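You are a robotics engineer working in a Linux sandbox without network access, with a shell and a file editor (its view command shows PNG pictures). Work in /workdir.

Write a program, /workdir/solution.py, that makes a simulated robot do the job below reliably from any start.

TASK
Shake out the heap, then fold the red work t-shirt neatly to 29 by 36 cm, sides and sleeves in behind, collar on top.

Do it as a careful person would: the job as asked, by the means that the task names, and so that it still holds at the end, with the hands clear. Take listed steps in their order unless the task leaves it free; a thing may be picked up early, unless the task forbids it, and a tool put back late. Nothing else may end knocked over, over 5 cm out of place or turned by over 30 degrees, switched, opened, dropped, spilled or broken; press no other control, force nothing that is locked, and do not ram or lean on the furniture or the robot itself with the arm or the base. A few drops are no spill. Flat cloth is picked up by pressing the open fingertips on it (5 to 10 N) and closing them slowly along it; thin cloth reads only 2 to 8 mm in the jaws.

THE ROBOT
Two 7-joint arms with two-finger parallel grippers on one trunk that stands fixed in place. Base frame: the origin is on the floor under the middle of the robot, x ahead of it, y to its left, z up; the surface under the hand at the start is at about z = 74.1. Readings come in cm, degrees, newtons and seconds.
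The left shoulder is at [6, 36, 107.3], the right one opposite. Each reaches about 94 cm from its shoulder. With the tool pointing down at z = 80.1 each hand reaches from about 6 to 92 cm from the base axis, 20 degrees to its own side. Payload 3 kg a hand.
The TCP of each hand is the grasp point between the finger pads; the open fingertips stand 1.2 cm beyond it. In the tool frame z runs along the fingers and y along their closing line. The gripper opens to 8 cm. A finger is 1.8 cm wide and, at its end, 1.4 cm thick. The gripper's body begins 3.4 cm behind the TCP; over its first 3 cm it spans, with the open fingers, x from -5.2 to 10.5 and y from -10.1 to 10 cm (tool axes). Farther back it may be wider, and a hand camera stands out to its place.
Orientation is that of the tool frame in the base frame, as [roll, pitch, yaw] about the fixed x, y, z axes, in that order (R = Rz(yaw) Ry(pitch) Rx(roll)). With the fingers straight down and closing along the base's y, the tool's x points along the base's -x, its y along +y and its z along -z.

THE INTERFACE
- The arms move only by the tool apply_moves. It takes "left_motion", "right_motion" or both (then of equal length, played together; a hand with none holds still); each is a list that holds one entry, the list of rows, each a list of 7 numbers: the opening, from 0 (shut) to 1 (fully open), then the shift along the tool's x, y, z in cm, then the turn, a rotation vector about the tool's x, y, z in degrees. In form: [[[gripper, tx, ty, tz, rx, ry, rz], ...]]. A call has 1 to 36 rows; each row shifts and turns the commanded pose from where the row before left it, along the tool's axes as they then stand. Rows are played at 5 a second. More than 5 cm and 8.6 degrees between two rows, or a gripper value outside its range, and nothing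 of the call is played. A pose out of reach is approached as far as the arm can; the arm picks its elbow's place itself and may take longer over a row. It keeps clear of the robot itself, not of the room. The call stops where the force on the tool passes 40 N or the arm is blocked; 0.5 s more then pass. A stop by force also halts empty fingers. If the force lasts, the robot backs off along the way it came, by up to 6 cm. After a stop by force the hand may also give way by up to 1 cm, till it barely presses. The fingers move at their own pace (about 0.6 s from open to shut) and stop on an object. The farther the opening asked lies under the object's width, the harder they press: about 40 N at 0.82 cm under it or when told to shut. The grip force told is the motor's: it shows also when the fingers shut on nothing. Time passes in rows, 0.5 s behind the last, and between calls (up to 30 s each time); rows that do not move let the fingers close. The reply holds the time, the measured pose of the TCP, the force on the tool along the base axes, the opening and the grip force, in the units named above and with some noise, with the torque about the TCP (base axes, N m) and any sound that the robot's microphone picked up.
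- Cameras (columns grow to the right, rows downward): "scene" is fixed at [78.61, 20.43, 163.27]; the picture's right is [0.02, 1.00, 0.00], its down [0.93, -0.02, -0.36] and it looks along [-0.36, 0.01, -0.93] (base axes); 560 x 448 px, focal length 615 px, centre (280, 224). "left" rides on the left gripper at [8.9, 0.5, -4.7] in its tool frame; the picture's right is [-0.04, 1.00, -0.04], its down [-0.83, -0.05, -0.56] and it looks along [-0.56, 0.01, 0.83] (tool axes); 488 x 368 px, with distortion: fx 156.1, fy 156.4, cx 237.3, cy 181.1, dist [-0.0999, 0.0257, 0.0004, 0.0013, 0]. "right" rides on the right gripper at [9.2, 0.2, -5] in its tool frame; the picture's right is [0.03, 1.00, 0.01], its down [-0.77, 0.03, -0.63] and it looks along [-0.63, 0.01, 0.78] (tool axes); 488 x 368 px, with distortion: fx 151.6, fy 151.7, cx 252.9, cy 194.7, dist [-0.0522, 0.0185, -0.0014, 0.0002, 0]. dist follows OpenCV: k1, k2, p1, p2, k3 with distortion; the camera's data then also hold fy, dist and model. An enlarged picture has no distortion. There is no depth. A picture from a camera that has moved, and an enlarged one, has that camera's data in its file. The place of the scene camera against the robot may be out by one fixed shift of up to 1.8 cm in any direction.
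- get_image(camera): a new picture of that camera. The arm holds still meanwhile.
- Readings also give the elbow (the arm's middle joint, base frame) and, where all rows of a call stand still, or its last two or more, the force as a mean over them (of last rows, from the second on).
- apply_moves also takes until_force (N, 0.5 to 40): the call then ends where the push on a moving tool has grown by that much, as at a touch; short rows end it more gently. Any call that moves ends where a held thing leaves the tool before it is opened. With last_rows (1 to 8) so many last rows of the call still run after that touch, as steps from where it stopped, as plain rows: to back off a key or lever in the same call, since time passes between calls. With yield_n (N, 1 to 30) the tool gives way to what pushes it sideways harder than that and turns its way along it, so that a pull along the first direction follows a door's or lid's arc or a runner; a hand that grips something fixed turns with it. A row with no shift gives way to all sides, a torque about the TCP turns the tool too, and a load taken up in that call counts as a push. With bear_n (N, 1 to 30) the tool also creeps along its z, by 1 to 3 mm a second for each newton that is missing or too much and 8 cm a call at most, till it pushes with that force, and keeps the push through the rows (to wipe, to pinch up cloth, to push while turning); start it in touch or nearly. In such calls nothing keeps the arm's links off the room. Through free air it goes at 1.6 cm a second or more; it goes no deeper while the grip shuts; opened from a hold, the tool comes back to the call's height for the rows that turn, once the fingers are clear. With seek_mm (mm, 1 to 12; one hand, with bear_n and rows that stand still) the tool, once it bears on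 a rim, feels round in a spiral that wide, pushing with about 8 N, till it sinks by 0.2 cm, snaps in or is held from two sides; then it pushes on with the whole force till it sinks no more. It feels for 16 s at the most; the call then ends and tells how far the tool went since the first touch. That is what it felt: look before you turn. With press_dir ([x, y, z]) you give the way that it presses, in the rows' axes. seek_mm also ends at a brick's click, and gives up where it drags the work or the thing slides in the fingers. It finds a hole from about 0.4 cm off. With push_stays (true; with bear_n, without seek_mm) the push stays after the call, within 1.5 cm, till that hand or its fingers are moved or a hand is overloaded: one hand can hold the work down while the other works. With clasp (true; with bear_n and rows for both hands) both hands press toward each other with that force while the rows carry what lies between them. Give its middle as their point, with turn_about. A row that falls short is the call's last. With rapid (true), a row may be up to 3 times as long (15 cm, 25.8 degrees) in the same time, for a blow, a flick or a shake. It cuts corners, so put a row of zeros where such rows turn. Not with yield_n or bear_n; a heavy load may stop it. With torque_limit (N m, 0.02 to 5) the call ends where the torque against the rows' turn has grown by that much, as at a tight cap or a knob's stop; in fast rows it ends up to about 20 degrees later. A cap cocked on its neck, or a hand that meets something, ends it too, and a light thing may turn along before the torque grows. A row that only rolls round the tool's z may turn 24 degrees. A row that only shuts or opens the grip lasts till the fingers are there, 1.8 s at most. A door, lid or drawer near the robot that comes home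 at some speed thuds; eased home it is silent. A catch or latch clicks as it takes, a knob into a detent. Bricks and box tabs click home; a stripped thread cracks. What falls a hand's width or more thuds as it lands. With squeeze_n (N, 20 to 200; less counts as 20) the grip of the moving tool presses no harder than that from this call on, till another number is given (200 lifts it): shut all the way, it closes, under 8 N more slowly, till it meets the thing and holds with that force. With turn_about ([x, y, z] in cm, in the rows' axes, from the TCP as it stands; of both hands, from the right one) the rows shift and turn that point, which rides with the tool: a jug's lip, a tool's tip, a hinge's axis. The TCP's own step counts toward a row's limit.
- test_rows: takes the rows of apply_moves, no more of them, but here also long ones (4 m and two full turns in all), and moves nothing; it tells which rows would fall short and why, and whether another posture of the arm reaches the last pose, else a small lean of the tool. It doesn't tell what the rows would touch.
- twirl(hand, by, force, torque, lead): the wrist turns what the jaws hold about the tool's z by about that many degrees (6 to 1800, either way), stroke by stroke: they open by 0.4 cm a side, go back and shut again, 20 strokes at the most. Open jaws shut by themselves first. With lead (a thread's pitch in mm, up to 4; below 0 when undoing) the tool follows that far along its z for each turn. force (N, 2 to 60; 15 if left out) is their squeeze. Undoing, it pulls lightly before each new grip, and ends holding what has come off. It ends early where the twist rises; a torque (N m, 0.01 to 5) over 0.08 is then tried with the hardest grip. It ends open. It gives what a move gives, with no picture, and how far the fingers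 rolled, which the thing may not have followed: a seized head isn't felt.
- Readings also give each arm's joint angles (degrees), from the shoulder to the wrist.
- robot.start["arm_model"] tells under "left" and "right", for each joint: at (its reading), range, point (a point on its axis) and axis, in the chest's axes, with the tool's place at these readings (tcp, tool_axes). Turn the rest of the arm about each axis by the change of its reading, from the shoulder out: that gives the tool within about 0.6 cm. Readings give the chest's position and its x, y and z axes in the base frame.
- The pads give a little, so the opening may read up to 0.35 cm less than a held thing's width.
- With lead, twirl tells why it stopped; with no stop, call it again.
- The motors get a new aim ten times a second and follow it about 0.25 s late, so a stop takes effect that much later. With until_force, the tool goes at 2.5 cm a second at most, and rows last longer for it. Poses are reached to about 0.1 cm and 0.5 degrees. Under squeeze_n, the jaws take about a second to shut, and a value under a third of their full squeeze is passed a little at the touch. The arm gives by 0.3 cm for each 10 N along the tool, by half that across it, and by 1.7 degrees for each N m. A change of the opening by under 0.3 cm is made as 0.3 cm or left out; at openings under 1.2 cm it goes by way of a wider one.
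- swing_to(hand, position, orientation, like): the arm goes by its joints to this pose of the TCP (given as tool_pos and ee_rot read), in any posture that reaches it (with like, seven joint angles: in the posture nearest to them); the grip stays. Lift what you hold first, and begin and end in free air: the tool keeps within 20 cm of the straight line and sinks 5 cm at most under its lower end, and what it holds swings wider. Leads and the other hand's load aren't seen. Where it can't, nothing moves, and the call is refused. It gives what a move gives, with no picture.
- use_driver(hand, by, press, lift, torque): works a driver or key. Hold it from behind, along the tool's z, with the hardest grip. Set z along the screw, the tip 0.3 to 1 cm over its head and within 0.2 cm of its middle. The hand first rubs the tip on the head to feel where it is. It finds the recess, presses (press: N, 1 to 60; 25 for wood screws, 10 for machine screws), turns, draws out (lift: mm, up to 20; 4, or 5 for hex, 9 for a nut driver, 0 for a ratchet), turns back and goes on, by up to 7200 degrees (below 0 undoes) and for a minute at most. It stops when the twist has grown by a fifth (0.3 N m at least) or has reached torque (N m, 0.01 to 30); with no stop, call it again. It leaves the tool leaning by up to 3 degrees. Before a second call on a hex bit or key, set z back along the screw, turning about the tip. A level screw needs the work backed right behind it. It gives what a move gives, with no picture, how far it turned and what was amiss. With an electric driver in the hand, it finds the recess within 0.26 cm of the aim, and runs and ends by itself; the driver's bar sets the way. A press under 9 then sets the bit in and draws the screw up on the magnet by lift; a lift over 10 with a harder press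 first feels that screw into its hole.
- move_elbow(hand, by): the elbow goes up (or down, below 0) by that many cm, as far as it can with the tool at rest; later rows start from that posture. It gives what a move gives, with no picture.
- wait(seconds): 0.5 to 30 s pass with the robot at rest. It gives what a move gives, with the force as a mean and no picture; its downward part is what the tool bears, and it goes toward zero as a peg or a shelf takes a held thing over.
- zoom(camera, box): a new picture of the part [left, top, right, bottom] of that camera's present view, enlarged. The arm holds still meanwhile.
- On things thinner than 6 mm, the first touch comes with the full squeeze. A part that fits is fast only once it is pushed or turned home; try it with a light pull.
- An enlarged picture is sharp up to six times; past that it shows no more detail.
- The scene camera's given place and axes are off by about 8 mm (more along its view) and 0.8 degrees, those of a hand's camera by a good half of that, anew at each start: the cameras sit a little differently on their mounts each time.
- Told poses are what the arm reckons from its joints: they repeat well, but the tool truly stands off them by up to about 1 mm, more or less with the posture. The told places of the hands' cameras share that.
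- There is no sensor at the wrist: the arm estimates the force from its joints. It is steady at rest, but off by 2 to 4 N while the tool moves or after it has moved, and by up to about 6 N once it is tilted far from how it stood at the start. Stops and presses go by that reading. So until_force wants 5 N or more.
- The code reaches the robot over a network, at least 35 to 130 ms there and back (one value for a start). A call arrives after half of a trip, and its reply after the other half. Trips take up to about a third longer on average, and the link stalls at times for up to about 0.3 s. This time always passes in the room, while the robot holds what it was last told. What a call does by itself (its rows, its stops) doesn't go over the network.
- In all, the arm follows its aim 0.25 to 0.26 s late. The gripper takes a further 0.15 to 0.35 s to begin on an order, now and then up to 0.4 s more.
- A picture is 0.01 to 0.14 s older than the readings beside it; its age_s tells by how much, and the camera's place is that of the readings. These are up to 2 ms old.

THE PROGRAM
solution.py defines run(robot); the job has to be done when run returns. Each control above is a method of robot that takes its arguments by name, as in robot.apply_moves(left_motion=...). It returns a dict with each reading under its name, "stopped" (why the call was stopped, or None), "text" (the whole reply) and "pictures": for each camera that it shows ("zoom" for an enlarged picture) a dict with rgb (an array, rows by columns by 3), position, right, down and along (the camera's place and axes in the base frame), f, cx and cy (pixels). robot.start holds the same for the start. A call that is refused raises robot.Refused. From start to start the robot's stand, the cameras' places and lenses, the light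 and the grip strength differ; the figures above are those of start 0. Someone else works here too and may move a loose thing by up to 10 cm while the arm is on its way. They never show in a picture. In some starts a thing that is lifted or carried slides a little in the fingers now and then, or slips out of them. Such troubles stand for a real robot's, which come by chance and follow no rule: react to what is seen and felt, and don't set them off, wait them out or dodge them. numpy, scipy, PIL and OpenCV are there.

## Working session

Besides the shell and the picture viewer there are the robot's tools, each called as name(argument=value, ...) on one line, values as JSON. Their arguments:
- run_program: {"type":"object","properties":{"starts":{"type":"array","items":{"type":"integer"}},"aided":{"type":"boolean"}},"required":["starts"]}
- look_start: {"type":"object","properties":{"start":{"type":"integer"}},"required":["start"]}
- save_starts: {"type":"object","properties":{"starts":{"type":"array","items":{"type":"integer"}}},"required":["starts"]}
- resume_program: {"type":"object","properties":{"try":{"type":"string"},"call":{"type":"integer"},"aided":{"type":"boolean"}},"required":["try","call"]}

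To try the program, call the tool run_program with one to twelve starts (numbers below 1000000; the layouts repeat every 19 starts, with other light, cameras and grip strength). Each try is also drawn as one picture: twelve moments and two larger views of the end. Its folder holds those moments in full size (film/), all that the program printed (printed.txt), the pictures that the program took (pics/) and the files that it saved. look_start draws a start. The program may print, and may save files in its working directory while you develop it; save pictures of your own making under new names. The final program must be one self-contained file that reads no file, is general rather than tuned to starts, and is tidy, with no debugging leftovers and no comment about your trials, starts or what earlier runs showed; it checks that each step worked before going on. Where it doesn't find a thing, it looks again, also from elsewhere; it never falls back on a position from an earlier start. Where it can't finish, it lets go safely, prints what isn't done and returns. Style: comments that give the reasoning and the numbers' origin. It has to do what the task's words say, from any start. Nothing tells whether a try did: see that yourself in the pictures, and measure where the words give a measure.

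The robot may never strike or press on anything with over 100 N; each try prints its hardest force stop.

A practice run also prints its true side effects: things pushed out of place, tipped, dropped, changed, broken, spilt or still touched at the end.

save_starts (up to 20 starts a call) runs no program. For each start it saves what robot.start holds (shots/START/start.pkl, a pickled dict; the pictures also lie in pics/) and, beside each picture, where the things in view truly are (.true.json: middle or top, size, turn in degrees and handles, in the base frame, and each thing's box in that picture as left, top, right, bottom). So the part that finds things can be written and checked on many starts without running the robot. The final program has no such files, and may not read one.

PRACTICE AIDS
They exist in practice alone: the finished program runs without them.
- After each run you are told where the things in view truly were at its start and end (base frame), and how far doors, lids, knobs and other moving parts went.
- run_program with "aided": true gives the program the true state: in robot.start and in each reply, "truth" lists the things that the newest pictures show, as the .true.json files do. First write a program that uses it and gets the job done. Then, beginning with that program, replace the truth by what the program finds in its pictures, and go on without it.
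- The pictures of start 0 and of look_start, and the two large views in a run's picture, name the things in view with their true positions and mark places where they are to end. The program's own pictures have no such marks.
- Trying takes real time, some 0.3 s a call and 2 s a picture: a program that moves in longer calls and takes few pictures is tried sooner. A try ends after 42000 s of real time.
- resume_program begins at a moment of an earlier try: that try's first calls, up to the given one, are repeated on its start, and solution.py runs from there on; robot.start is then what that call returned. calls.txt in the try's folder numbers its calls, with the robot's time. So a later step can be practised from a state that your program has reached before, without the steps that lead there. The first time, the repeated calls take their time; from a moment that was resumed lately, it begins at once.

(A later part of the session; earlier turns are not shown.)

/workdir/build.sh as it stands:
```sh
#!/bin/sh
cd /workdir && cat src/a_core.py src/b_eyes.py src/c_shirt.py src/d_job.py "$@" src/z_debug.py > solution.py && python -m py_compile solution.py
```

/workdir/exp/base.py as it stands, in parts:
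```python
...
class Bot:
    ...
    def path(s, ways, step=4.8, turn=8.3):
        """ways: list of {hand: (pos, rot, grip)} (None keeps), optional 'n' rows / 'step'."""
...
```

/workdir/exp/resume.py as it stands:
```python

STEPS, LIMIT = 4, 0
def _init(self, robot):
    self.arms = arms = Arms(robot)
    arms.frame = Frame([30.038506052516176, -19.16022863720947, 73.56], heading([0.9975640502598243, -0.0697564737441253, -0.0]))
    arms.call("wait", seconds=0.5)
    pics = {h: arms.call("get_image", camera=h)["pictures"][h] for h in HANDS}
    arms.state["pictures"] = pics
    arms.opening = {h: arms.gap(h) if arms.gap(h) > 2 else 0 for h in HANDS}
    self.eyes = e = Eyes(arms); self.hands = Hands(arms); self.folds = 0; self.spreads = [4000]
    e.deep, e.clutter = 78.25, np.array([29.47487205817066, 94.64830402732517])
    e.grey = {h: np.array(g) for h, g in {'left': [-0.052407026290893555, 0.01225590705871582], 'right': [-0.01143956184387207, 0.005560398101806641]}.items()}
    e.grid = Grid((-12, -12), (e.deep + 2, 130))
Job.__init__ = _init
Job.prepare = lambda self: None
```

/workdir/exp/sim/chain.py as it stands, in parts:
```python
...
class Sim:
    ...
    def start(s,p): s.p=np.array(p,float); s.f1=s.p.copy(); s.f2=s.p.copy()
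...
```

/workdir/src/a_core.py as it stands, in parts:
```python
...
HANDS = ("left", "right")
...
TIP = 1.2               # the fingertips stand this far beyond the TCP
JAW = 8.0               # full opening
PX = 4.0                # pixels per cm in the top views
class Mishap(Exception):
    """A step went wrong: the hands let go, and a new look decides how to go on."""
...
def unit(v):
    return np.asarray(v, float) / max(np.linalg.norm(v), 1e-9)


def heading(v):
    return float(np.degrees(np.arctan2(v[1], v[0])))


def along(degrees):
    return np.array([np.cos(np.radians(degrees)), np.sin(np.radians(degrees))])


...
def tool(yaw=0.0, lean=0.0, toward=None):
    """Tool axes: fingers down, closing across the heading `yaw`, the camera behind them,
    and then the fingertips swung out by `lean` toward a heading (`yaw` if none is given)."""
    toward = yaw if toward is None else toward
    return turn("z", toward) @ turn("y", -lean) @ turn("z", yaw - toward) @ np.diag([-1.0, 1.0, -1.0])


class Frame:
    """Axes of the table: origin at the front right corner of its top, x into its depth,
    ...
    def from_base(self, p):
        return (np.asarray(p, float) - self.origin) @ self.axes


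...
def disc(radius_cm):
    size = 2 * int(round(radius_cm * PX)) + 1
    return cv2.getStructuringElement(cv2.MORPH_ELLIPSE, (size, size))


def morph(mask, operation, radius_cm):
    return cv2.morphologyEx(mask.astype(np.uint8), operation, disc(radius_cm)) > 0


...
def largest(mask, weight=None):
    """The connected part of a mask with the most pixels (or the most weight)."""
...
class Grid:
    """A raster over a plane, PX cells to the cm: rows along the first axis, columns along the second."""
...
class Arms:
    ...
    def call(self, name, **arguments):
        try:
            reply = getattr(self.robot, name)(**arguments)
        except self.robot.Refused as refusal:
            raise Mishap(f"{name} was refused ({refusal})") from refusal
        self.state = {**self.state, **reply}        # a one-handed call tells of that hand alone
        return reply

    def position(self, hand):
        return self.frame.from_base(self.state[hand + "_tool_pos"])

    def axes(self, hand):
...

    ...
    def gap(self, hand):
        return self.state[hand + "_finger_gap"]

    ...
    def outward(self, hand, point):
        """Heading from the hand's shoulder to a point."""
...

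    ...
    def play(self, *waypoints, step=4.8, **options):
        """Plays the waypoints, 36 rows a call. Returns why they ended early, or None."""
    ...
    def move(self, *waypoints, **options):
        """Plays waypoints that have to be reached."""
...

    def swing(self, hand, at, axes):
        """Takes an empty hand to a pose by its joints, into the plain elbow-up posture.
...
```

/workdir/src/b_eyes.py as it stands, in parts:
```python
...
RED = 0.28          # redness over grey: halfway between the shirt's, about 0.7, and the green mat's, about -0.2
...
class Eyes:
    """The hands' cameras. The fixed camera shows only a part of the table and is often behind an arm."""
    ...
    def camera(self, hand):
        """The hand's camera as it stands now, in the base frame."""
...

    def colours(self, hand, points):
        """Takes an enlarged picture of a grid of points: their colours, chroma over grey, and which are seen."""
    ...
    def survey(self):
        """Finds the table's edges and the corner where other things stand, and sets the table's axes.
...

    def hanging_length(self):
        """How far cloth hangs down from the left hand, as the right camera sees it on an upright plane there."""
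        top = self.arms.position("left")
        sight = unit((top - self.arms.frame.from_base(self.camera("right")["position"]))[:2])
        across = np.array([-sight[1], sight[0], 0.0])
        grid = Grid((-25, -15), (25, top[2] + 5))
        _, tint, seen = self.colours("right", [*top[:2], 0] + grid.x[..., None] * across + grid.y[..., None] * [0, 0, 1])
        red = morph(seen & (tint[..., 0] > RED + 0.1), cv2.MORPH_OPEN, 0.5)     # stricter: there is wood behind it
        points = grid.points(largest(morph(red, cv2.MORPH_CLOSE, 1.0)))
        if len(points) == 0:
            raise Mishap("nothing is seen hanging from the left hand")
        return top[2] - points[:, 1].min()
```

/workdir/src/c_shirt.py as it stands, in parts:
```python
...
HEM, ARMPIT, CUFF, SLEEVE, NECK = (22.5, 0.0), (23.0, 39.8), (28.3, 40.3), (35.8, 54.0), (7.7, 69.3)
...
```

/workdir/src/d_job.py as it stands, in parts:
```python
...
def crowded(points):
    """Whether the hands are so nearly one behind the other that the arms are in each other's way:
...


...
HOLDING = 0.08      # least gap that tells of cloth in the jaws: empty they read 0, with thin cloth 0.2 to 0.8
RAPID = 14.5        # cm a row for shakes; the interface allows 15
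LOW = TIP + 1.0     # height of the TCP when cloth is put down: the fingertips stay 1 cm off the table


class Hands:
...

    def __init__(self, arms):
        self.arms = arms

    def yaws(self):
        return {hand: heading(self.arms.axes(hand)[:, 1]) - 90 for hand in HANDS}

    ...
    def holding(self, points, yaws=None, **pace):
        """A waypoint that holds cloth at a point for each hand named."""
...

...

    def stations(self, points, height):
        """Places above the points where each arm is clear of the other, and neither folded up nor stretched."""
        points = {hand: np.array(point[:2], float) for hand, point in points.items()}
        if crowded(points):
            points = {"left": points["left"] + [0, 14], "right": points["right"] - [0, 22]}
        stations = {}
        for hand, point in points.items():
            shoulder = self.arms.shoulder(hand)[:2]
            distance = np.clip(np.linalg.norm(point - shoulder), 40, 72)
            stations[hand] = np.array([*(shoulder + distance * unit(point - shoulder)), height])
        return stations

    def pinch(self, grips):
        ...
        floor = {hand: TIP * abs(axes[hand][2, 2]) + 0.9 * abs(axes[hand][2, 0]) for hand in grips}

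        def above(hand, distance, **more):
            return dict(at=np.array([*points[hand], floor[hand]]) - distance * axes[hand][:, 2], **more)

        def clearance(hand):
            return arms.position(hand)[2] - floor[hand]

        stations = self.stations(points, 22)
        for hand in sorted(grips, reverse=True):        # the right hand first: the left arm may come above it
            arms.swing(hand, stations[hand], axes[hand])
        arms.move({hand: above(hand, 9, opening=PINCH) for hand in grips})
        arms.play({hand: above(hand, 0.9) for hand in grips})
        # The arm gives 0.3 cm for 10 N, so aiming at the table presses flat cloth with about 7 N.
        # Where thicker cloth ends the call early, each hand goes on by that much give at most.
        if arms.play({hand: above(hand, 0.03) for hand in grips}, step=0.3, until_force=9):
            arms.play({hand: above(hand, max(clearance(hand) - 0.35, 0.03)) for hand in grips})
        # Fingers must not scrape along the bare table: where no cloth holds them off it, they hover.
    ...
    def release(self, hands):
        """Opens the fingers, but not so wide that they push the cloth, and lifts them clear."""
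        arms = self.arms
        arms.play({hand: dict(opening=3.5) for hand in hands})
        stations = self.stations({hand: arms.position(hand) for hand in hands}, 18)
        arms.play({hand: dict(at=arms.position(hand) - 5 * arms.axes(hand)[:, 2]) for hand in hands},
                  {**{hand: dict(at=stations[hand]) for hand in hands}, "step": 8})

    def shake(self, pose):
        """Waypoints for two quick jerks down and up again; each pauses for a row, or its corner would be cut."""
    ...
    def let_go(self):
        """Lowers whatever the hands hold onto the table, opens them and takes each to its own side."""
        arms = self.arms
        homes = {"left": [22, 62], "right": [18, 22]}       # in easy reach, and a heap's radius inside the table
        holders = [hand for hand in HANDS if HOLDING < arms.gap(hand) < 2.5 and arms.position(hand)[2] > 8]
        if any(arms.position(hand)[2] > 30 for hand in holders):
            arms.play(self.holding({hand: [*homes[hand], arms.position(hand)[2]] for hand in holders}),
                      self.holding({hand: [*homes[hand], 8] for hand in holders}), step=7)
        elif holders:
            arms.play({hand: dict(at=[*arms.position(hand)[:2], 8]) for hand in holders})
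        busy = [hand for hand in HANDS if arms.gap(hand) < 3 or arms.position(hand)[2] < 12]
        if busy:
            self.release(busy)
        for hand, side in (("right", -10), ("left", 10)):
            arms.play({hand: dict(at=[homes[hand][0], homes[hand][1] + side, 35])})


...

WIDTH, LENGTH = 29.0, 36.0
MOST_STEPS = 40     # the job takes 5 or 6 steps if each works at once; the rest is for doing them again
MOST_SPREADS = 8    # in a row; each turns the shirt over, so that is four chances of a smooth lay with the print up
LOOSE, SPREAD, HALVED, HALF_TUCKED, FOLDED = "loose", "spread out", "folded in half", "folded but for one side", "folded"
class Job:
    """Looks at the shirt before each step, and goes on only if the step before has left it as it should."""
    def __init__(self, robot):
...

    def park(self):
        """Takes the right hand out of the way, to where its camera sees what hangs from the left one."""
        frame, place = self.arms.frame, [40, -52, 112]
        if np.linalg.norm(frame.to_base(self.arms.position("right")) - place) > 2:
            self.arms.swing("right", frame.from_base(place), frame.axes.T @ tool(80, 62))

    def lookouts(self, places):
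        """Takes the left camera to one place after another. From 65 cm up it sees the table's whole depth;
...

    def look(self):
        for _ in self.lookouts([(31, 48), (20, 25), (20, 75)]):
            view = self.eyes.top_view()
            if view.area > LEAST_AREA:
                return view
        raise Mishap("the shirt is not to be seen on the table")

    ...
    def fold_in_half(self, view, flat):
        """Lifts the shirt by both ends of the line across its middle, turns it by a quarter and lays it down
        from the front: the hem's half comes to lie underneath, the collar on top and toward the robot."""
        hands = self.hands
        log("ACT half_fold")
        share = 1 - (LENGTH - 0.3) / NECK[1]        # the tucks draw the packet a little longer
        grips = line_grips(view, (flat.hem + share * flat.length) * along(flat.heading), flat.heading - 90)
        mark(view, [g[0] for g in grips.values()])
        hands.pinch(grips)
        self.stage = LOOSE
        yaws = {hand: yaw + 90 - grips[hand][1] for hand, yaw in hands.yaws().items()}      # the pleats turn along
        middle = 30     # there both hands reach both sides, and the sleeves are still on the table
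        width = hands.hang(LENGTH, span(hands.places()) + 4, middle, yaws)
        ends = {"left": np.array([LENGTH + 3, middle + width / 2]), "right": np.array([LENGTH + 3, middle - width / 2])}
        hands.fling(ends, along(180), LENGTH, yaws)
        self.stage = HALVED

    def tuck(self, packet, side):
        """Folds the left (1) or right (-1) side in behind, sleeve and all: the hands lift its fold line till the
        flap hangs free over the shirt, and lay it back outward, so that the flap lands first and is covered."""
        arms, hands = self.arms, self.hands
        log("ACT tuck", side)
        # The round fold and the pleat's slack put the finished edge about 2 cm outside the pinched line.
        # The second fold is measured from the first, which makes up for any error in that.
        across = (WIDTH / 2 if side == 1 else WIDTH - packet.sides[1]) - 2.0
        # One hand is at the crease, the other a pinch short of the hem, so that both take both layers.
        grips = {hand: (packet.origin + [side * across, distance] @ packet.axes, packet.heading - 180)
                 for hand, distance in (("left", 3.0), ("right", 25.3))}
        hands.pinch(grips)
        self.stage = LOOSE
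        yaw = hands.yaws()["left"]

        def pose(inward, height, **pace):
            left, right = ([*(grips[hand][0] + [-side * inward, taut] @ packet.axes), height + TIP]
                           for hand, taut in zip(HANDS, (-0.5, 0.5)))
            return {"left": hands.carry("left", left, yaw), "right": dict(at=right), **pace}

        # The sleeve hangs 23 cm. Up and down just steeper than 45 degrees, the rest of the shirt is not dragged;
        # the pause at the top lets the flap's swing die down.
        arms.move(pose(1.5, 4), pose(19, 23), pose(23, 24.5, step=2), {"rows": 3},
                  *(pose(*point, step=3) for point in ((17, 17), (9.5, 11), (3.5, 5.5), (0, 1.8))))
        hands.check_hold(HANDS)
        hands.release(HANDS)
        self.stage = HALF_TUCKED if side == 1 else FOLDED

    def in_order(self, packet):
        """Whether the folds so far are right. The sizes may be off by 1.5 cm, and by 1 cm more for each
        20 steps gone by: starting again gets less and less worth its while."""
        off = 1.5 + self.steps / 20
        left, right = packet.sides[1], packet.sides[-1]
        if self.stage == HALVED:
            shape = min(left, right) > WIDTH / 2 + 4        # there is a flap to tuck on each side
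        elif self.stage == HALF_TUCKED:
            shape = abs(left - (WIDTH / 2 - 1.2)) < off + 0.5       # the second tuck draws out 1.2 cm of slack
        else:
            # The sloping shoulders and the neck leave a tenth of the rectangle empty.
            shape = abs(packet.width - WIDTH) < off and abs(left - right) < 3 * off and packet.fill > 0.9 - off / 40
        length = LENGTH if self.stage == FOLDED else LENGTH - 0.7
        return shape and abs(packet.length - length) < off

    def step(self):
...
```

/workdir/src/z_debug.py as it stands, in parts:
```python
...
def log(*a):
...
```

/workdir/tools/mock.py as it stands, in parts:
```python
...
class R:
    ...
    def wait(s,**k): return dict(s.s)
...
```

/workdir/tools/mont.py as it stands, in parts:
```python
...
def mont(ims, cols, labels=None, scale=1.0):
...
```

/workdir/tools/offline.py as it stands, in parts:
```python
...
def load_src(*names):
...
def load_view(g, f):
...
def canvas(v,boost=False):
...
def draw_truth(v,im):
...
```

```bash
cd /workdir && for d in runs/014_*; do echo "== $d"; grep -E "FLAT|PACKET|MISHAP|^ACT" $d/log.txt | sed 's/ACT //' | tr '\n' '|' | sed 's/  */ /g' | cut -c1-900; echo; done
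```

```text
== runs/014_start101
rope|stretch|spread|spread| FLAT [ 8.1 88.9 65.7 46.3 0.9] 0.886|half_fold| PACKET [40.8 31.1] [179.1 34.8 50. 23.3 25.5] fill 0.9|tuck 1| PACKET [41.2 32.4] [179.4 35. 38.9 13.6 25.2] fill 0.92|tuck -1| PACKET [41.5 30.5] [180. 34.5 28.4 15. 13.8] fill 0.94|

== runs/014_start104
rope|stretch|spread| FLAT [12.4 81.9 64.2 44.2 4.7] 0.848|spread|spread| FLAT [ 7.7 90.7 67.8 47.2 1.4] 0.946|half_fold| PACKET [40.6 31.2] [181.6 34.9 57.5 25.2 30.4] fill 0.86|tuck 1| PACKET [40.5 32.4] [180.9 35.1 45.2 12.9 30.7] fill 0.85|tuck -1| PACKET [41.4 30.5] [182. 35.4 29.2 14.7 14.9] fill 0.94|

== runs/014_start105
rope|stretch|rope|stretch|spread| FLAT [11. 79.4 63.3 41.2 7.5] 0.775|spread|spread| FLAT [ 8.2 88.1 65.8 43.4 2.5] 0.859|spread|spread| FLAT [ 8.6 87.1 64.9 43.7 1.7] 0.846|half_fold| PACKET [40.2 30.2] [178.8 33.3 53.3 27.4 23.9] fill 0.84|rope|stretch|

== runs/014_start108
rope|rope|stretch|spread|spread| FLAT [ 6.6 94.1 60. 52.7 20.1] 0.787|spread|rope|stretch|rope|stretch|spread|spread| FLAT [ 7. 89.2 67.5 46.5 2.1] 0.909|half_fold| PACKET [40.2 30.8] [180. 34.2 53.3 26.7 25. ] fill 0.89|tuck 1| PACKET [40.7 33. ] [181.5 34.8 38.1 13.8 24.6] fill 0.94|tuck -1| PACKET [40.3 31.4] [181.5 34.8 27.8 14.5 13.5] fill 0.94|

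== runs/014_start109
rope|rope|stretch|rope|stretch|rope|stretch|rope|stretch|spread|spread| FLAT [ 8.2 89.2 67.8 44.7 1.9] 0.924|half_fold| PACKET [40.5 29.6] [179.3 34.4 53.5 27.4 24. ] fill 0.88|tuck 1| PACKET [41.2 31.5] [180. 34.2 36.4 12.8 23.5] fill 0.91|tuck -1| PACKET [41.5 30.3] [180.9 34.7 29.2 13.3 16.2] fill 0.95|

== runs/014_start110
rope|stretch|rope|stretch|rope|stretch|spread| FLAT [ 6.7 89.7 66.4 47.7 3.2] 0.94|half_fold| PACKET [41.2 29. ] [180. 36. 58.6 27.7 26.8] fill 0.82|tuck 1| PACKET [41.8 31.2] [181.3 36.1 40.4 12.6 26.4] fill 0.87|tuck -1| PACKET [41.9 29.4] [182.1 36. 30. 14. 16.3] fill 0.95|

== runs/014_start111
rope|MISHAP stopped in row 14 (left hand): the held thing left the tool; the commanded pose is now the measured one|rope|stretch|MISHAP the shirt is not to be seen on the table|MISHAP the shirt is not to be seen on the table|MISHAP the shirt is not to be seen on the table|MISHAP the shirt is not to be seen on the table|MISHAP the shirt is not to be seen on the table|MISHAP the shirt is not to be seen on the table|MISHAP the shirt is not to be seen on the table|MISHAP the shirt is not to be seen on the table|

== runs/014_start113
rope|stretch|rope|stretch|rope|stretch|spread| FLAT [ 9.8 89.5 65.1 48.1 3.2] 0.908|half_fold| PACKET [41. 28.3] [180. 36.7 60. 28. 29.3] fill 0.81|tuck 1| PACKET [41.1 30.3] [181. 36.3 43.2 11.9 30.6] fill 0.84|tuck -1| PACKET [41.3 28.8] [181.3 36.5 29.2 12.5 17.1] fill 0.93|

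== runs/014_start115
rope|stretch|MISHAP a place to pinch is out of reach|rope|stretch|spread| FLAT [ 9. 90. 66. 45.5 0.7] 0.907|half_fold| PACKET [39.5 30.2] [180. 36. 59. 29.5 26.2] fill 0.82|tuck 1| PACKET [40. 32.] [180. 36.2 39.7 12.5 26. ] fill 0.86|tuck -1| PACKET [40.1 30.4] [178.4 36.4 30.5 13.2 17.6] fill 0.91|

== runs/014_start116
rope|stretch|spread| FLAT [13.3 78.9 65.8 46.8 3.2] 0.899|half_fold| PACKET [39.9 27.2] [179.5 35.4 58.2 29.2 25.6] fill 0.83|tuck 1| PACKET [40.2 29.6] [181.6 35.1 39.6 11.8 26.2] fill 0.87|tuck -1| PACKET [40.4 27.4] [180.7 35.1 30. 12.9 17.2] fill 0.95|

== runs/014_start117
rope|stretch|rope|stretch|rope|stretch|spread| FLAT [10. 93.7 65. 47.8 3.7] 0.888|spread|spread| FLAT [ 7.9 91.3 66.5 46.4 2.2] 0.89|half_fold| PACKET [40.3 33.5] [178.9 33.9 52.9 24. 26. ] fill 0.87|tuck 1| PACKET [40.5 34. ] [180. 33. 40.7 15.7 24.5] fill 0.94|rope|MISHAP stopped in row 11 (left hand): the held thing left the tool; the commanded pose is now the measured one|rope|stretch|

== runs/014_start118
rope|stretch|spread| FLAT [ 9.1 89.3 67.1 46.5 0.2] 0.947|half_fold| PACKET [40. 29.2] [180. 36.5 57.4 27.5 26.5] fill 0.84|tuck 1| PACKET [40.4 30.7] [180.8 37.1 40.2 13.3 25.5] fill 0.86|rope|stretch|spread|spread| FLAT [ 7.3 83.1 67.2 48.3 10.1] 0.943|spread|spread| FLAT [ 7.6 96.9 68.3 47.9 2.4] 0.952|half_fold| PACKET [40.5 32.7] [180. 36.2 56.5 27.5 26.7] fill 0.84|tuck 1| PACKET [40.6 33.8] [180.5 36.1 40.3 13.6 26. ] fill 0.9|tuck -1| PACKET [40.6 31.7] [179.2 35.8 30.2 14.2 16.2] fill 0.93|
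```

```bash
cd /workdir && cat tools/big.py; for d in 101 104 108 109 110 113 115 116 118; do ls runs/014_start$d/v*.pkl | tail -1; done > /tmp/finals.txt; python tools/big.py 3 2.2b $(cat /tmp/finals.txt); python -c "
import cv2; print(cv2.imread('view/a.png').shape)"
```

```text
import sys; sys.path.insert(0,'/workdir/tools')
from offline import *
g=load_src('src/a_core.py','src/b_eyes.py')
ims=[];labs=[]
for f in sys.argv[3:]:
    v=load_view(g,f); im=canvas(v,boost=sys.argv[2].endswith('b')); draw_truth(v,im)
    ims.append(im[-310:-30,130:540]); labs.append(f"{f.split('/')[-2]} {f.split('/')[-1][:-4]}")
cv2.imwrite('/workdir/view/a.png',mont(ims,int(sys.argv[1]),labs,float(sys.argv[2].rstrip('b'))))
(1848, 2706, 3)
```

```bash
cd /workdir && cat > tools/finals.py <<'EOF'
"""usage: finals.py cols scale pkls... -> view/a.png, the packet's corner of the table, contrast raised"""
import sys; sys.path.insert(0,'/workdir/tools')
from offline import *
g=load_src('src/a_core.py','src/b_eyes.py')
ims=[];labs=[]
for f in sys.argv[3:]:
    v=load_view(g,f); im=canvas(v,boost=True); draw_truth(v,im)
    ims.append(im[-232:-50,-250:-85]); labs.append(f"{f.split('/')[-2]} {f.split('/')[-1][:-4]}")
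cv2.imwrite('/workdir/view/a.png',mont(ims,int(sys.argv[1]),labs,float(sys.argv[2])))
EOF
python tools/finals.py 5 1.8 $(cat /tmp/finals.txt); for d in 101 104 108 109 110 113 115 116 118; do grep "  T " runs/014_start$d/log.txt | tail -1 | cut -c1-300; done
```

```text
      T {'c': [[9.4, 27.2, 0.5], [11.9, 38.2, 0.2], [20.1, 28.5, 0.1], [24.2, 35.1, 1.0]], 'neck': [7.4, 28.3, 0.2], 'open': 0.28, 'k': [[9.4, 44.9, 1.2], [6.6, 21.2, 2.0], [41.6, 18.2, 2.7], [41.5, 42.5, 3.1]], 'top': 3.8}
      T {'c': [[10.6, 29.2, 0.1], [9.5, 36.1, 0.1], [22.4, 26.4, 0.1], [22.1, 31.9, 0.5]], 'neck': [7.8, 30.4, 0.3], 'open': 0.28, 'k': [[8.9, 44.4, 1.0], [9.2, 17.1, 0.2], [41.5, 17.7, 2.0], [41.0, 42.4, 2.5]], 'top': 4.5}
      T {'c': [[8.9, 28.0, 0.3], [8.4, 36.1, 0.1], [22.0, 26.9, 0.0], [21.9, 35.1, 0.8]], 'neck': [7.7, 29.7, 1.5], 'open': 0.26, 'k': [[7.0, 42.8, 0.1], [8.9, 18.5, 1.1], [40.9, 20.3, 1.1], [39.8, 44.2, 3.7]], 'top': 4.0}
      T {'c': [[15.5, 18.4, 1.2], [20.6, 25.7, 0.1], [22.0, 27.3, 0.1], [24.7, 27.7, 2.6]], 'neck': [8.7, 29.3, 0.5], 'open': 0.28, 'k': [[9.5, 43.1, 0.2], [9.5, 16.9, 0.9], [41.7, 16.7, 3.3], [41.2, 43.1, 1.1]], 'top': 4.6}
      T {'c': [[10.1, 23.8, 0.5], [12.6, 31.4, 0.1], [19.5, 22.0, 0.0], [22.6, 29.6, 0.4]], 'neck': [6.9, 28.4, 0.1], 'open': 0.29, 'k': [[7.7, 42.5, 0.2], [10.5, 13.8, 2.3], [41.6, 15.5, 2.8], [41.4, 41.9, 1.2]], 'top': 3.4}
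      T {'c': [[10.0, 21.0, 0.3], [12.3, 30.5, 0.4], [18.5, 21.8, 0.1], [23.0, 28.1, 1.2]], 'neck': [6.4, 28.0, 0.2], 'open': 0.29, 'k': [[6.5, 41.3, 1.5], [10.5, 12.9, 2.2], [40.7, 14.1, 1.8], [40.7, 40.9, 1.9]], 'top': 3.8}
      T {'c': [[7.6, 22.8, 0.4], [12.4, 35.2, 0.4], [16.1, 27.3, 0.1], [27.0, 28.3, 0.1]], 'neck': [7.2, 28.9, 0.4], 'open': 0.29, 'k': [[7.6, 44.3, 1.8], [8.9, 16.1, 1.3], [41.2, 18.0, 2.7], [40.9, 42.5, 3.4]], 'top': 4.0}
      T {'c': [[7.0, 13.1, 0.1], [12.2, 25.7, 0.1], [16.3, 21.8, 0.0], [24.8, 27.9, 0.8]], 'neck': [7.8, 26.0, 0.7], 'open': 0.29, 'k': [[7.7, 41.1, 1.1], [7.2, 11.0, 1.1], [41.3, 13.6, 0.9], [40.6, 39.3, 2.5]], 'top': 3.7}
      T {'c': [[10.6, 28.3, 0.4], [10.6, 41.0, 0.1], [22.3, 29.8, 0.1], [22.0, 30.4, 1.3]], 'neck': [7.7, 32.6, 0.2], 'open': 0.28, 'k': [[10.2, 47.3, 1.1], [10.1, 17.3, 1.3], [40.6, 20.1, 2.3], [41.0, 44.2, 3.8]], 'top': 4.9}
```

View /workdir/view/a.png

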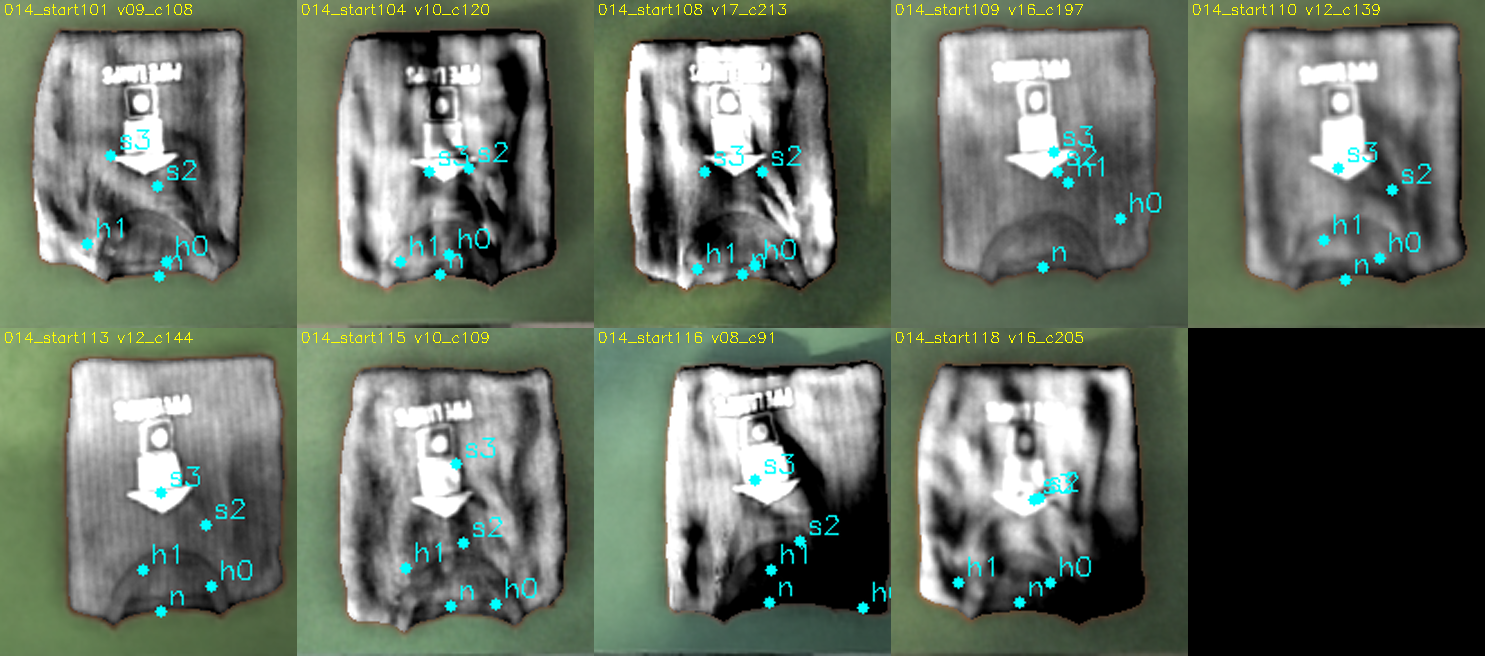

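```bash
cd /workdir && mkdir -p exp/src_v6 && cp src/*.py exp/src_v6/ && python - <<'EOF'
import re
def sub(path, old, new):
    s=open(path).read(); assert s.count(old)==1,(path,old,s.count(old)); open(path,'w').write(s.replace(old,new))
E='src/b_eyes.py'; J='src/d_job.py'
sub(E,'''    def hanging_length(self):
        """How far cloth hangs down from the left hand, as the right camera sees it on an upright plane there."""
        top = self.arms.position("left")
        sight = unit((top - self.arms.frame.from_base(self.camera("right")["position"]))[:2])
        across = np.array([-sight[1], sight[0], 0.0])
        grid = Grid((-25, -15), (25, top[2] + 5))
        _, tint, seen = self.colours("right", [*top[:2], 0] + grid.x[..., None] * across + grid.y[..., None] * [0, 0, 1])
        red = morph(seen & (tint[..., 0] > RED + 0.1), cv2.MORPH_OPEN, 0.5)     # stricter: there is wood behind it
        points = grid.points(largest(morph(red, cv2.MORPH_CLOSE, 1.0)))
        if len(points) == 0:
            raise Mishap("nothing is seen hanging from the left hand")
        return top[2] - points[:, 1].min()
''','''    def red_in_air(self, hand, grid, origin, axes):
        """Where a camera sees red on a plane in the air. The bar is higher here, since there is wood behind."""
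        _, tint, seen = self.colours(hand, origin + np.stack([grid.x, grid.y], -1) @ axes)
        return morph(seen & (tint[..., 0] > RED + 0.1), cv2.MORPH_OPEN, 0.5)

    def hanging_length(self):
        """How far cloth hangs down from the left hand, as the right camera sees it on an upright plane there."""
        top = self.arms.position("left")
        sight = heading(top - self.arms.frame.from_base(self.camera("right")["position"]))
        grid = Grid((-25, -5), (25, top[2] + 15))
        red = self.red_in_air("right", grid, top, [[*along(sight + 90), 0], [0, 0, -1]])
        if not red.any():
            raise Mishap("nothing is seen hanging from the left hand")
        return grid.points(largest(morph(red, cv2.MORPH_CLOSE, 1.0)))[:, 1].max()

    def cloth_on(self, hand):
        """Whether a hand's camera sees red on or between its own fingers, as much as would cover a pad."""
        red = self.red_in_air(hand, Grid((-7, -2), (7, 4)), self.arms.position(hand), self.arms.axes(hand).T[1:])
        log("  ONFINGERS", hand, red.sum() / PX ** 2)
        return red.sum() / PX ** 2 > 3
''')
sub(J,'''LOW = TIP + 1.0     # height of the TCP when cloth is put down: the fingertips stay 1 cm off the table
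''','''LOW = TIP + 1.0     # height of the TCP when cloth is put down: the fingertips stay 1 cm off the table
HOMES = {"left": (26, 62), "right": (22, 22)}       # in easy reach; what falls from there stays on the table
''')
sub(J,'''    def __init__(self, arms):
        self.arms = arms

    def yaws''','''    def __init__(self, arms):
        self.arms = arms
        self.used = set()       # the hands that have reached for cloth since they were last seen empty

    def yaws''')
sub(J,'''        stations = self.stations(points, 22)
''','''        self.used.update(grips)
        stations = self.stations({hand: [*points[hand], 22] for hand in grips})
''')
sub(J,'''    def stations(self, points, height):
        """Places above the points where each arm is clear of the other, and neither folded up nor stretched."""
        points = {hand: np.array(point[:2], float) for hand, point in points.items()}
        if crowded(points):
            points = {"left": points["left"] + [0, 14], "right": points["right"] - [0, 22]}
        stations = {}
        for hand, point in points.items():
            shoulder = self.arms.shoulder(hand)[:2]
            distance = np.clip(np.linalg.norm(point - shoulder), 40, 72)
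            stations[hand] = np.array([*(shoulder + distance * unit(point - shoulder)), height])
        return stations
''','''    def stations(self, points):
        """Places near the points where a swing may begin or end: 18 cm or more above the table,
        with each arm clear of the other, and neither folded up nor stretched."""
        stations = {}
        for hand, point in points.items():
            shoulder = self.arms.shoulder(hand)[:2]
            out = point[:2] - shoulder + [0, {"left": 14, "right": -22}[hand] if crowded(points) else 0]
            stations[hand] = np.array([*(shoulder + np.clip(np.linalg.norm(out), 40, 72) * unit(out)), max(point[2], 18)])
        return stations
''')
sub(J,'''        """Opens the fingers, but not so wide that they push the cloth, and lifts them clear."""
        arms = self.arms
        arms.play({hand: dict(opening=3.5) for hand in hands})
        stations = self.stations({hand: arms.position(hand) for hand in hands}, 18)
        arms.play({hand: dict(at=arms.position(hand) - 5 * arms.axes(hand)[:, 2]) for hand in hands},
                  {**{hand: dict(at=stations[hand]) for hand in hands}, "step": 8})
''','''        """Opens the fingers and lifts them clear. They open fully only on the way up, so as not to push the cloth."""
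        arms = self.arms

        def back(distance, opening):
            return {hand: dict(at=arms.position(hand) - distance * arms.axes(hand)[:, 2], opening=opening) for hand in hands}

        arms.play({hand: dict(opening=3.5) for hand in hands})
        stations = self.stations({hand: arms.position(hand) for hand in hands})
        arms.play(back(2.5, 3.5), back(4, JAW), back(5, JAW), {**{hand: dict(at=stations[hand]) for hand in hands}, "step": 8})
''')
sub(J,'''        """Lowers whatever the hands hold onto the table, opens them and takes each to its own side."""
        arms = self.arms
        homes = {"left": [22, 62], "right": [18, 22]}       # in easy reach, and a heap's radius inside the table
        holders = [hand for hand in HANDS if HOLDING < arms.gap(hand) < 2.5 and arms.position(hand)[2] > 8]
        if any(arms.position(hand)[2] > 30 for hand in holders):
            arms.play(self.holding({hand: [*homes[hand], arms.position(hand)[2]] for hand in holders}),
                      self.holding({hand: [*homes[hand], 8] for hand in holders}), step=7)
        elif holders:
            arms.play({hand: dict(at=[*arms.position(hand)[:2], 8]) for hand in holders})
        busy = [hand for hand in HANDS if arms.gap(hand) < 3 or arms.position(hand)[2] < 12]
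        if busy:
            self.release(busy)
        for hand, side in (("right", -10), ("left", 10)):
            arms.play({hand: dict(at=[homes[hand][0], homes[hand][1] + side, 35])})
''','''        """Lowers whatever the hands hold onto the table, opens them and takes each to its own side."""
        arms = self.arms
        holders = [hand for hand in HANDS if HOLDING < arms.gap(hand) < 2.5 and arms.position(hand)[2] > 8]
        if any(arms.position(hand)[2] > 30 for hand in holders):
            arms.play(self.holding({hand: [*HOMES[hand], arms.position(hand)[2]] for hand in holders}),
                      self.holding({hand: [*HOMES[hand], 8] for hand in holders}), step=7)
        elif holders:
            arms.play(self.holding({hand: [*arms.position(hand)[:2], 8] for hand in holders}, self.yaws()))
        if self.used:
            self.release(self.used)
            arms.play(self.holding({hand: [*HOMES[hand], 35] for hand in self.used}), step=7)
''')
sub(J,'''    def park(self):
''','''    def shed(self, hand):
        """Makes sure that no cloth has caught on the fingers, lest they drag the shirt off the table. Tilted up, they
        stand out against the room. If red shows, they are shaken, and seen before another part of the room."""
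        arms, place = self.arms, np.array([*HOMES[hand], 42.0])
        for yaw in arms.outward(hand, place) + np.array([0, -35, 25]):
            arms.swing(hand, place, tool(yaw, 55))
            if not self.eyes.cloth_on(hand):
                self.hands.used.discard(hand)
                return
            pose = {hand: dict(at=place, axes=tool(yaw), opening=JAW)}
            arms.move(pose, *self.hands.shake(pose))
        raise Mishap(f"cloth stays on the {hand} hand's fingers")

    def park(self):
''')
sub(J,'''    def look(self):
''','''    def look(self):
        for hand in sorted(self.hands.used):
            self.shed(hand)
''')
sub(J,'''        share = 1 - (LENGTH - 0.3) / NECK[1]        # the tucks draw the packet a little longer
''','''        share = 1 - (LENGTH + 0.3) / NECK[1]        # the round crease takes up a little cloth
''')
sub(J,'''        # The round fold and the pleat's slack put the finished edge about 2 cm outside the pinched line.
        # The second fold is measured from the first, which makes up for any error in that.
        across = (WIDTH / 2 if side == 1 else WIDTH - packet.sides[1]) - 2.0
''','''        # The round fold puts the finished edge about 1 cm outside the pinched line.
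        # The second fold is measured from the first, which makes up for any error in that.
        across = (WIDTH / 2 if side == 1 else WIDTH - packet.sides[1] - SLACK) - 1.0
''')
sub(J,'(("left", 3.0), ("right", 25.3))','(("left", 3.0), ("right", 25.0))')
sub(J,'''WIDTH, LENGTH = 29.0, 36.0
''','''WIDTH, LENGTH = 29.0, 36.0
SLACK = 1.0         # what the pinches leave in the first side's fold, till the second fold draws it out
''')
sub(J,'''        """Whether the folds so far are right. The sizes may be off by 1.5 cm, and by 1 cm more for each
        20 steps gone by: starting again gets less and less worth its while."""
        off = 1.5 + self.steps / 20
''','''        """Whether the folds so far are right. The sizes may be off by 6 percent, and by one more for each
        five steps gone by: starting again gets less and less worth its while."""
        off = 0.06 + self.steps / 500
''')
sub(J,'''            shape = abs(left - (WIDTH / 2 - 1.2)) < off + 0.5       # the second tuck draws out 1.2 cm of slack
        else:
            # The sloping shoulders and the neck leave a tenth of the rectangle empty.
            shape = abs(packet.width - WIDTH) < off and abs(left - right) < 3 * off and packet.fill > 0.9 - off / 40
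        length = LENGTH if self.stage == FOLDED else LENGTH - 0.7
        return shape and abs(packet.length - length) < off
''','''            shape = abs(left + SLACK - WIDTH / 2) < 1.5 * off * WIDTH
        else:
            # The sloping shoulders and the neck leave 7 percent of the rectangle empty.
            shape = (abs(packet.width - WIDTH) < off * WIDTH and abs(left - right) / 2 < 1.5 * off * WIDTH
                     and packet.fill > 0.93 - off)
        return shape and abs(packet.length - LENGTH) < off * LENGTH
''')
EOF
cat > tools/mkresume.py <<'EOF'
"""usage: mkresume.py view.pkl -> exp/resume.py: restore(robot) gives a Job with the table as known at that look"""
import sys,pickle,numpy as np
d=pickle.load(open(sys.argv[1],'rb'))
open('/workdir/exp/resume.py','w').write(f'''
def restore(robot):
    robot.start = {{**robot.start, **robot.wait(seconds=0.5)}}
    robot.start["pictures"] = {{h: robot.get_image(camera=h)["pictures"][h] for h in HANDS}}
    job = Job(robot); arms, e = job.arms, job.eyes
    arms.frame = Frame({d['origin'].tolist()}, heading({d['axes'][:,0].tolist()}))
    arms.opening = {{h: arms.gap(h) if arms.gap(h) > 2 else 0 for h in HANDS}}
    job.table_known = True
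    e.deep, e.clutter = {float(d['deep'])}, np.array({np.asarray(d['clutter']).tolist()})
    e.grey = {{h: np.array(g) for h, g in {({h:g.tolist() for h,g in d['grey'].items()})}.items()}}
    e.grid = Grid((-12, -12), (e.deep + 2, 130))
    return job
''')
EOF
python tools/mkresume.py runs/014_start111/v04_c33.pkl
cat > exp/t_shed.py <<'EOF'

def snap(job, name, cams=("left", "right", "scene")):
    for c in cams:
        cv2.imwrite(f"{name}_{c}.jpg", job.arms.call("get_image", camera=c)["pictures"][c]["rgb"][..., ::-1])
def run(robot):
    if robot.start["t"] > 1:
        job = restore(robot); arms, hands = job.arms, job.hands
        hands.used = set(HANDS)
        # the old release, to get the hooked state
        arms.play({hand: dict(opening=3.5) for hand in HANDS})
        stations = hands.stations({hand: arms.position(hand) for hand in HANDS})
        arms.play({hand: dict(at=arms.position(hand) - 5 * arms.axes(hand)[:, 2]) for hand in HANDS},
                  {**{hand: dict(at=stations[hand]) for hand in HANDS}, "step": 8})
        snap(job, "s0")
        on = Eyes.cloth_on; n = [0]
        def spy(self, hand):
            r = on(self, hand); n[0] += 1; snap(job, f"s{n[0]}", (hand, "scene")); return r
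        Eyes.cloth_on = spy
        job.look()
        return
    job = Job(robot); arms = job.arms
    any(job.eyes.survey() for _ in job.lookouts([(60, 27)]))
    for hand in HANDS:
        place = np.array([*HOMES[hand], 42.0])
        for k, yaw in enumerate(arms.outward(hand, place) + np.array([0, -35, 25])):
            arms.swing(hand, place, tool(yaw, 55))
            job.eyes.cloth_on(hand)
            g = Grid((-7, -2), (7, 4))
            rgb, tint, seen = job.eyes.colours(hand, arms.position(hand) + np.stack([g.x, g.y], -1) @ arms.axes(hand).T[1:])
            log("  REDNESS", hand, k, np.round(cv2.erode(tint[..., 0], disc(0.5)).max(), 2), seen.mean())
            cv2.imwrite(f"bg_{hand}{k}.jpg", arms.state["pictures"]["zoom"]["rgb"][..., ::-1])
            cv2.imwrite(f"win_{hand}{k}.png", rgb[..., ::-1])
            pose = {hand: dict(at=place, axes=tool(yaw), opening=JAW)}
            log("  SHAKE", arms.play(pose, *job.hands.shake(pose)))
    job.look()
EOF
./build.sh exp/resume.py exp/t_shed.py && echo ok
```

```text
ok
```

run_program(starts=[0,1,2,3,4,5,6,7,8,9,10,11], aided=true)

```text
start 0: the program ran to its end; ended at 63 s after 30 calls; force stops 0; side effects: none; picture: runs/015_start0/film.png
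truly, at the start (base frame, cm): red work t-shirt middle [66.4, 26.1, 77.9], its own corners (two of the hem, then the upper outer ends) [[67.4, 33.2, 74.3], [67.1, 23.2, 74.3], [48.3, 28.9, 74.2], [73.8, 30.1, 74.2]], the middle of its top edge [60.5, 19.2, 74.3], 14% lying open
truly, at the end (base frame, cm): red work t-shirt middle [66.4, 26.1, 77.9], its own corners (two of the hem, then the upper outer ends) [[67.4, 33.2, 74.3], [67.1, 23.2, 74.3], [48.3, 28.9, 74.2], [73.8, 30.1, 74.2]], the middle of its top edge [60.5, 19.2, 74.3], 14% lying open
real 52

start 1: the program ran to its end; ended at 61 s after 30 calls; force stops 0; side effects: none; picture: runs/015_start1/film.png
truly, at the start (base frame, cm): red work t-shirt middle [62.9, 23.5, 78.0], its own corners (two of the hem, then the upper outer ends) [[63.1, 14.1, 74.0], [61.1, 24.7, 73.8], [74.9, 14.7, 74.8], [56.6, 17.0, 73.7]], the middle of its top edge [66.7, 34.2, 74.1], 12% lying open
truly, at the end (base frame, cm): red work t-shirt middle [62.9, 23.5, 78.0], its own corners (two of the hem, then the upper outer ends) [[63.1, 14.1, 74.0], [61.1, 24.7, 73.8], [74.9, 14.7, 74.8], [56.6, 17.0, 73.7]], the middle of its top edge [66.7, 34.2, 74.1], 12% lying open
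real 49

start 2: the program ran to its end; ended at 62 s after 30 calls; force stops 0; side effects: none; picture: runs/015_start2/film.png
truly, at the start (base frame, cm): red work t-shirt middle [69.9, 20.8, 78.2], its own corners (two of the hem, then the upper outer ends) [[70.5, 30.1, 74.2], [71.6, 19.5, 74.0], [58.7, 30.5, 75.0], [76.8, 26.7, 73.9]], the middle of its top edge [65.2, 10.4, 74.3], 12% lying open
truly, at the end (base frame, cm): red work t-shirt middle [69.9, 20.8, 78.2], its own corners (two of the hem, then the upper outer ends) [[70.5, 30.1, 74.2], [71.6, 19.5, 74.0], [58.7, 30.5, 75.0], [76.8, 26.7, 73.9]], the middle of its top edge [65.2, 10.4, 74.3], 12% lying open
real 45

start 3: the program ran to its end; ended at 61 s after 30 calls; force stops 0; side effects: none; picture: runs/015_start3/film.png
truly, at the start (base frame, cm): red work t-shirt middle [65.1, 18.0, 78.3], its own corners (two of the hem, then the upper outer ends) [[64.5, 8.6, 74.2], [63.4, 19.3, 74.0], [76.3, 8.2, 75.1], [58.2, 12.1, 74.0]], the middle of its top edge [69.8, 28.4, 74.3], 12% lying open
truly, at the end (base frame, cm): red work t-shirt middle [65.1, 18.0, 78.3], its own corners (two of the hem, then the upper outer ends) [[64.5, 8.6, 74.2], [63.4, 19.3, 74.0], [76.3, 8.2, 75.1], [58.2, 12.1, 74.0]], the middle of its top edge [69.8, 28.4, 74.3], 12% lying open
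real 44

start 4: the program ran to its end; ended at 61 s after 30 calls; force stops 0; side effects: none; picture: runs/015_start4/film.png
truly, at the start (base frame, cm): red work t-shirt middle [61.9, 14.3, 78.0], its own corners (two of the hem, then the upper outer ends) [[63.7, 6.4, 74.2], [65.6, 17.3, 74.2], [70.2, 7.1, 74.2], [56.6, 10.0, 74.1]], the middle of its top edge [70.7, 26.9, 74.4], 14% lying open
truly, at the end (base frame, cm): red work t-shirt middle [61.9, 14.3, 78.0], its own corners (two of the hem, then the upper outer ends) [[63.7, 6.4, 74.2], [65.6, 17.3, 74.2], [70.2, 7.1, 74.2], [56.6, 10.0, 74.1]], the middle of its top edge [70.7, 26.9, 74.4], 14% lying open
real 44

start 5: the program ran to its end; ended at 61 s after 30 calls; force stops 0; side effects: none; picture: runs/015_start5/film.png
truly, at the start (base frame, cm): red work t-shirt middle [60.0, 32.1, 78.6], its own corners (two of the hem, then the upper outer ends) [[61.0, 40.0, 74.9], [64.6, 34.5, 75.0], [49.0, 41.7, 76.0], [68.0, 42.7, 74.9]], the middle of its top edge [60.0, 23.5, 75.2], 14% lying open
truly, at the end (base frame, cm): red work t-shirt middle [60.0, 32.1, 78.6], its own corners (two of the hem, then the upper outer ends) [[61.0, 40.0, 74.9], [64.6, 34.5, 75.0], [49.0, 41.7, 76.0], [68.0, 42.7, 74.9]], the middle of its top edge [60.0, 23.5, 75.2], 14% lying open
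real 47

start 6: the program ran to its end; ended at 62 s after 30 calls; force stops 0; side effects: none; picture: runs/015_start6/film.png
truly, at the start (base frame, cm): red work t-shirt middle [62.4, 23.7, 77.1], its own corners (two of the hem, then the upper outer ends) [[65.8, 32.1, 73.4], [67.6, 21.2, 73.3], [52.7, 27.9, 74.0], [72.7, 28.7, 73.2]], the middle of its top edge [54.0, 10.8, 73.7], 14% lying open
truly, at the end (base frame, cm): red work t-shirt middle [62.4, 23.7, 77.1], its own corners (two of the hem, then the upper outer ends) [[65.8, 32.1, 73.4], [67.6, 21.2, 73.3], [52.7, 27.9, 74.0], [72.7, 28.7, 73.2]], the middle of its top edge [54.0, 10.8, 73.7], 14% lying open
real 49

start 7: the program ran to its end; ended at 60 s after 30 calls; force stops 0; side effects: none; picture: runs/015_start7/film.png
truly, at the start (base frame, cm): red work t-shirt middle [59.1, 30.7, 78.5], its own corners (two of the hem, then the upper outer ends) [[60.4, 21.4, 74.4], [57.2, 31.7, 74.3], [72.1, 23.4, 75.3], [53.6, 23.5, 74.2]], the middle of its top edge [61.6, 41.8, 74.5], 12% lying open
truly, at the end (base frame, cm): red work t-shirt middle [59.1, 30.7, 78.5], its own corners (two of the hem, then the upper outer ends) [[60.4, 21.4, 74.4], [57.2, 31.7, 74.3], [72.1, 23.4, 75.3], [53.6, 23.5, 74.2]], the middle of its top edge [61.6, 41.8, 74.5], 12% lying open
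real 45

start 8: the program ran to its end; ended at 61 s after 30 calls; force stops 0; side effects: none; picture: runs/015_start8/film.png
truly, at the start (base frame, cm): red work t-shirt middle [64.4, 26.8, 78.3], its own corners (two of the hem, then the upper outer ends) [[64.0, 36.2, 74.2], [66.2, 25.7, 74.0], [52.2, 35.3, 75.0], [70.6, 33.4, 74.0]], the middle of its top edge [60.8, 16.0, 74.3], 12% lying open
truly, at the end (base frame, cm): red work t-shirt middle [64.4, 26.8, 78.3], its own corners (two of the hem, then the upper outer ends) [[64.0, 36.2, 74.2], [66.2, 25.7, 74.0], [52.2, 35.3, 75.0], [70.6, 33.4, 74.0]], the middle of its top edge [60.8, 16.0, 74.3], 12% lying open
real 50

start 9: the program ran to its end; ended at 63 s after 30 calls; force stops 0; side effects: none; picture: runs/015_start9/film.png
truly, at the start (base frame, cm): red work t-shirt middle [67.9, 16.6, 79.2], its own corners (two of the hem, then the upper outer ends) [[68.8, 25.9, 75.1], [69.5, 15.2, 74.9], [57.0, 26.8, 76.0], [75.0, 22.3, 74.9]], the middle of its top edge [62.8, 6.4, 75.2], 12% lying open
truly, at the end (base frame, cm): red work t-shirt middle [67.9, 16.6, 79.2], its own corners (two of the hem, then the upper outer ends) [[68.8, 25.9, 75.1], [69.5, 15.2, 74.9], [57.0, 26.8, 76.0], [75.0, 22.3, 74.9]], the middle of its top edge [62.8, 6.4, 75.2], 12% lying open
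real 50

start 10: the program ran to its end; ended at 65 s after 30 calls; force stops 0; side effects: none; picture: runs/015_start10/film.png
truly, at the start (base frame, cm): red work t-shirt middle [52.4, 36.6, 77.5], its own corners (two of the hem, then the upper outer ends) [[46.0, 41.0, 74.0], [51.5, 30.6, 74.8], [41.0, 39.4, 74.9], [61.8, 49.8, 73.7]], the middle of its top edge [57.1, 29.7, 73.9], 15% lying open
truly, at the end (base frame, cm): red work t-shirt middle [52.4, 36.6, 77.5], its own corners (two of the hem, then the upper outer ends) [[46.0, 41.0, 74.0], [51.5, 30.6, 74.8], [41.0, 39.4, 74.9], [61.8, 49.8, 73.7]], the middle of its top edge [57.1, 29.7, 73.9], 15% lying open
real 47

start 11: the program ran to its end; ended at 61 s after 30 calls; force stops 0; side effects: none; picture: runs/015_start11/film.png
truly, at the start (base frame, cm): red work t-shirt middle [66.0, 22.7, 78.3], its own corners (two of the hem, then the upper outer ends) [[66.3, 32.0, 74.3], [67.7, 21.4, 74.1], [54.5, 32.0, 75.1], [72.7, 28.8, 74.0]], the middle of its top edge [61.7, 12.1, 74.4], 12% lying open
truly, at the end (base frame, cm): red work t-shirt middle [66.0, 22.7, 78.3], its own corners (two of the hem, then the upper outer ends) [[66.3, 32.0, 74.3], [67.7, 21.4, 74.1], [54.5, 32.0, 75.1], [72.7, 28.8, 74.0]], the middle of its top edge [61.7, 12.1, 74.4], 12% lying open
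real 43
```

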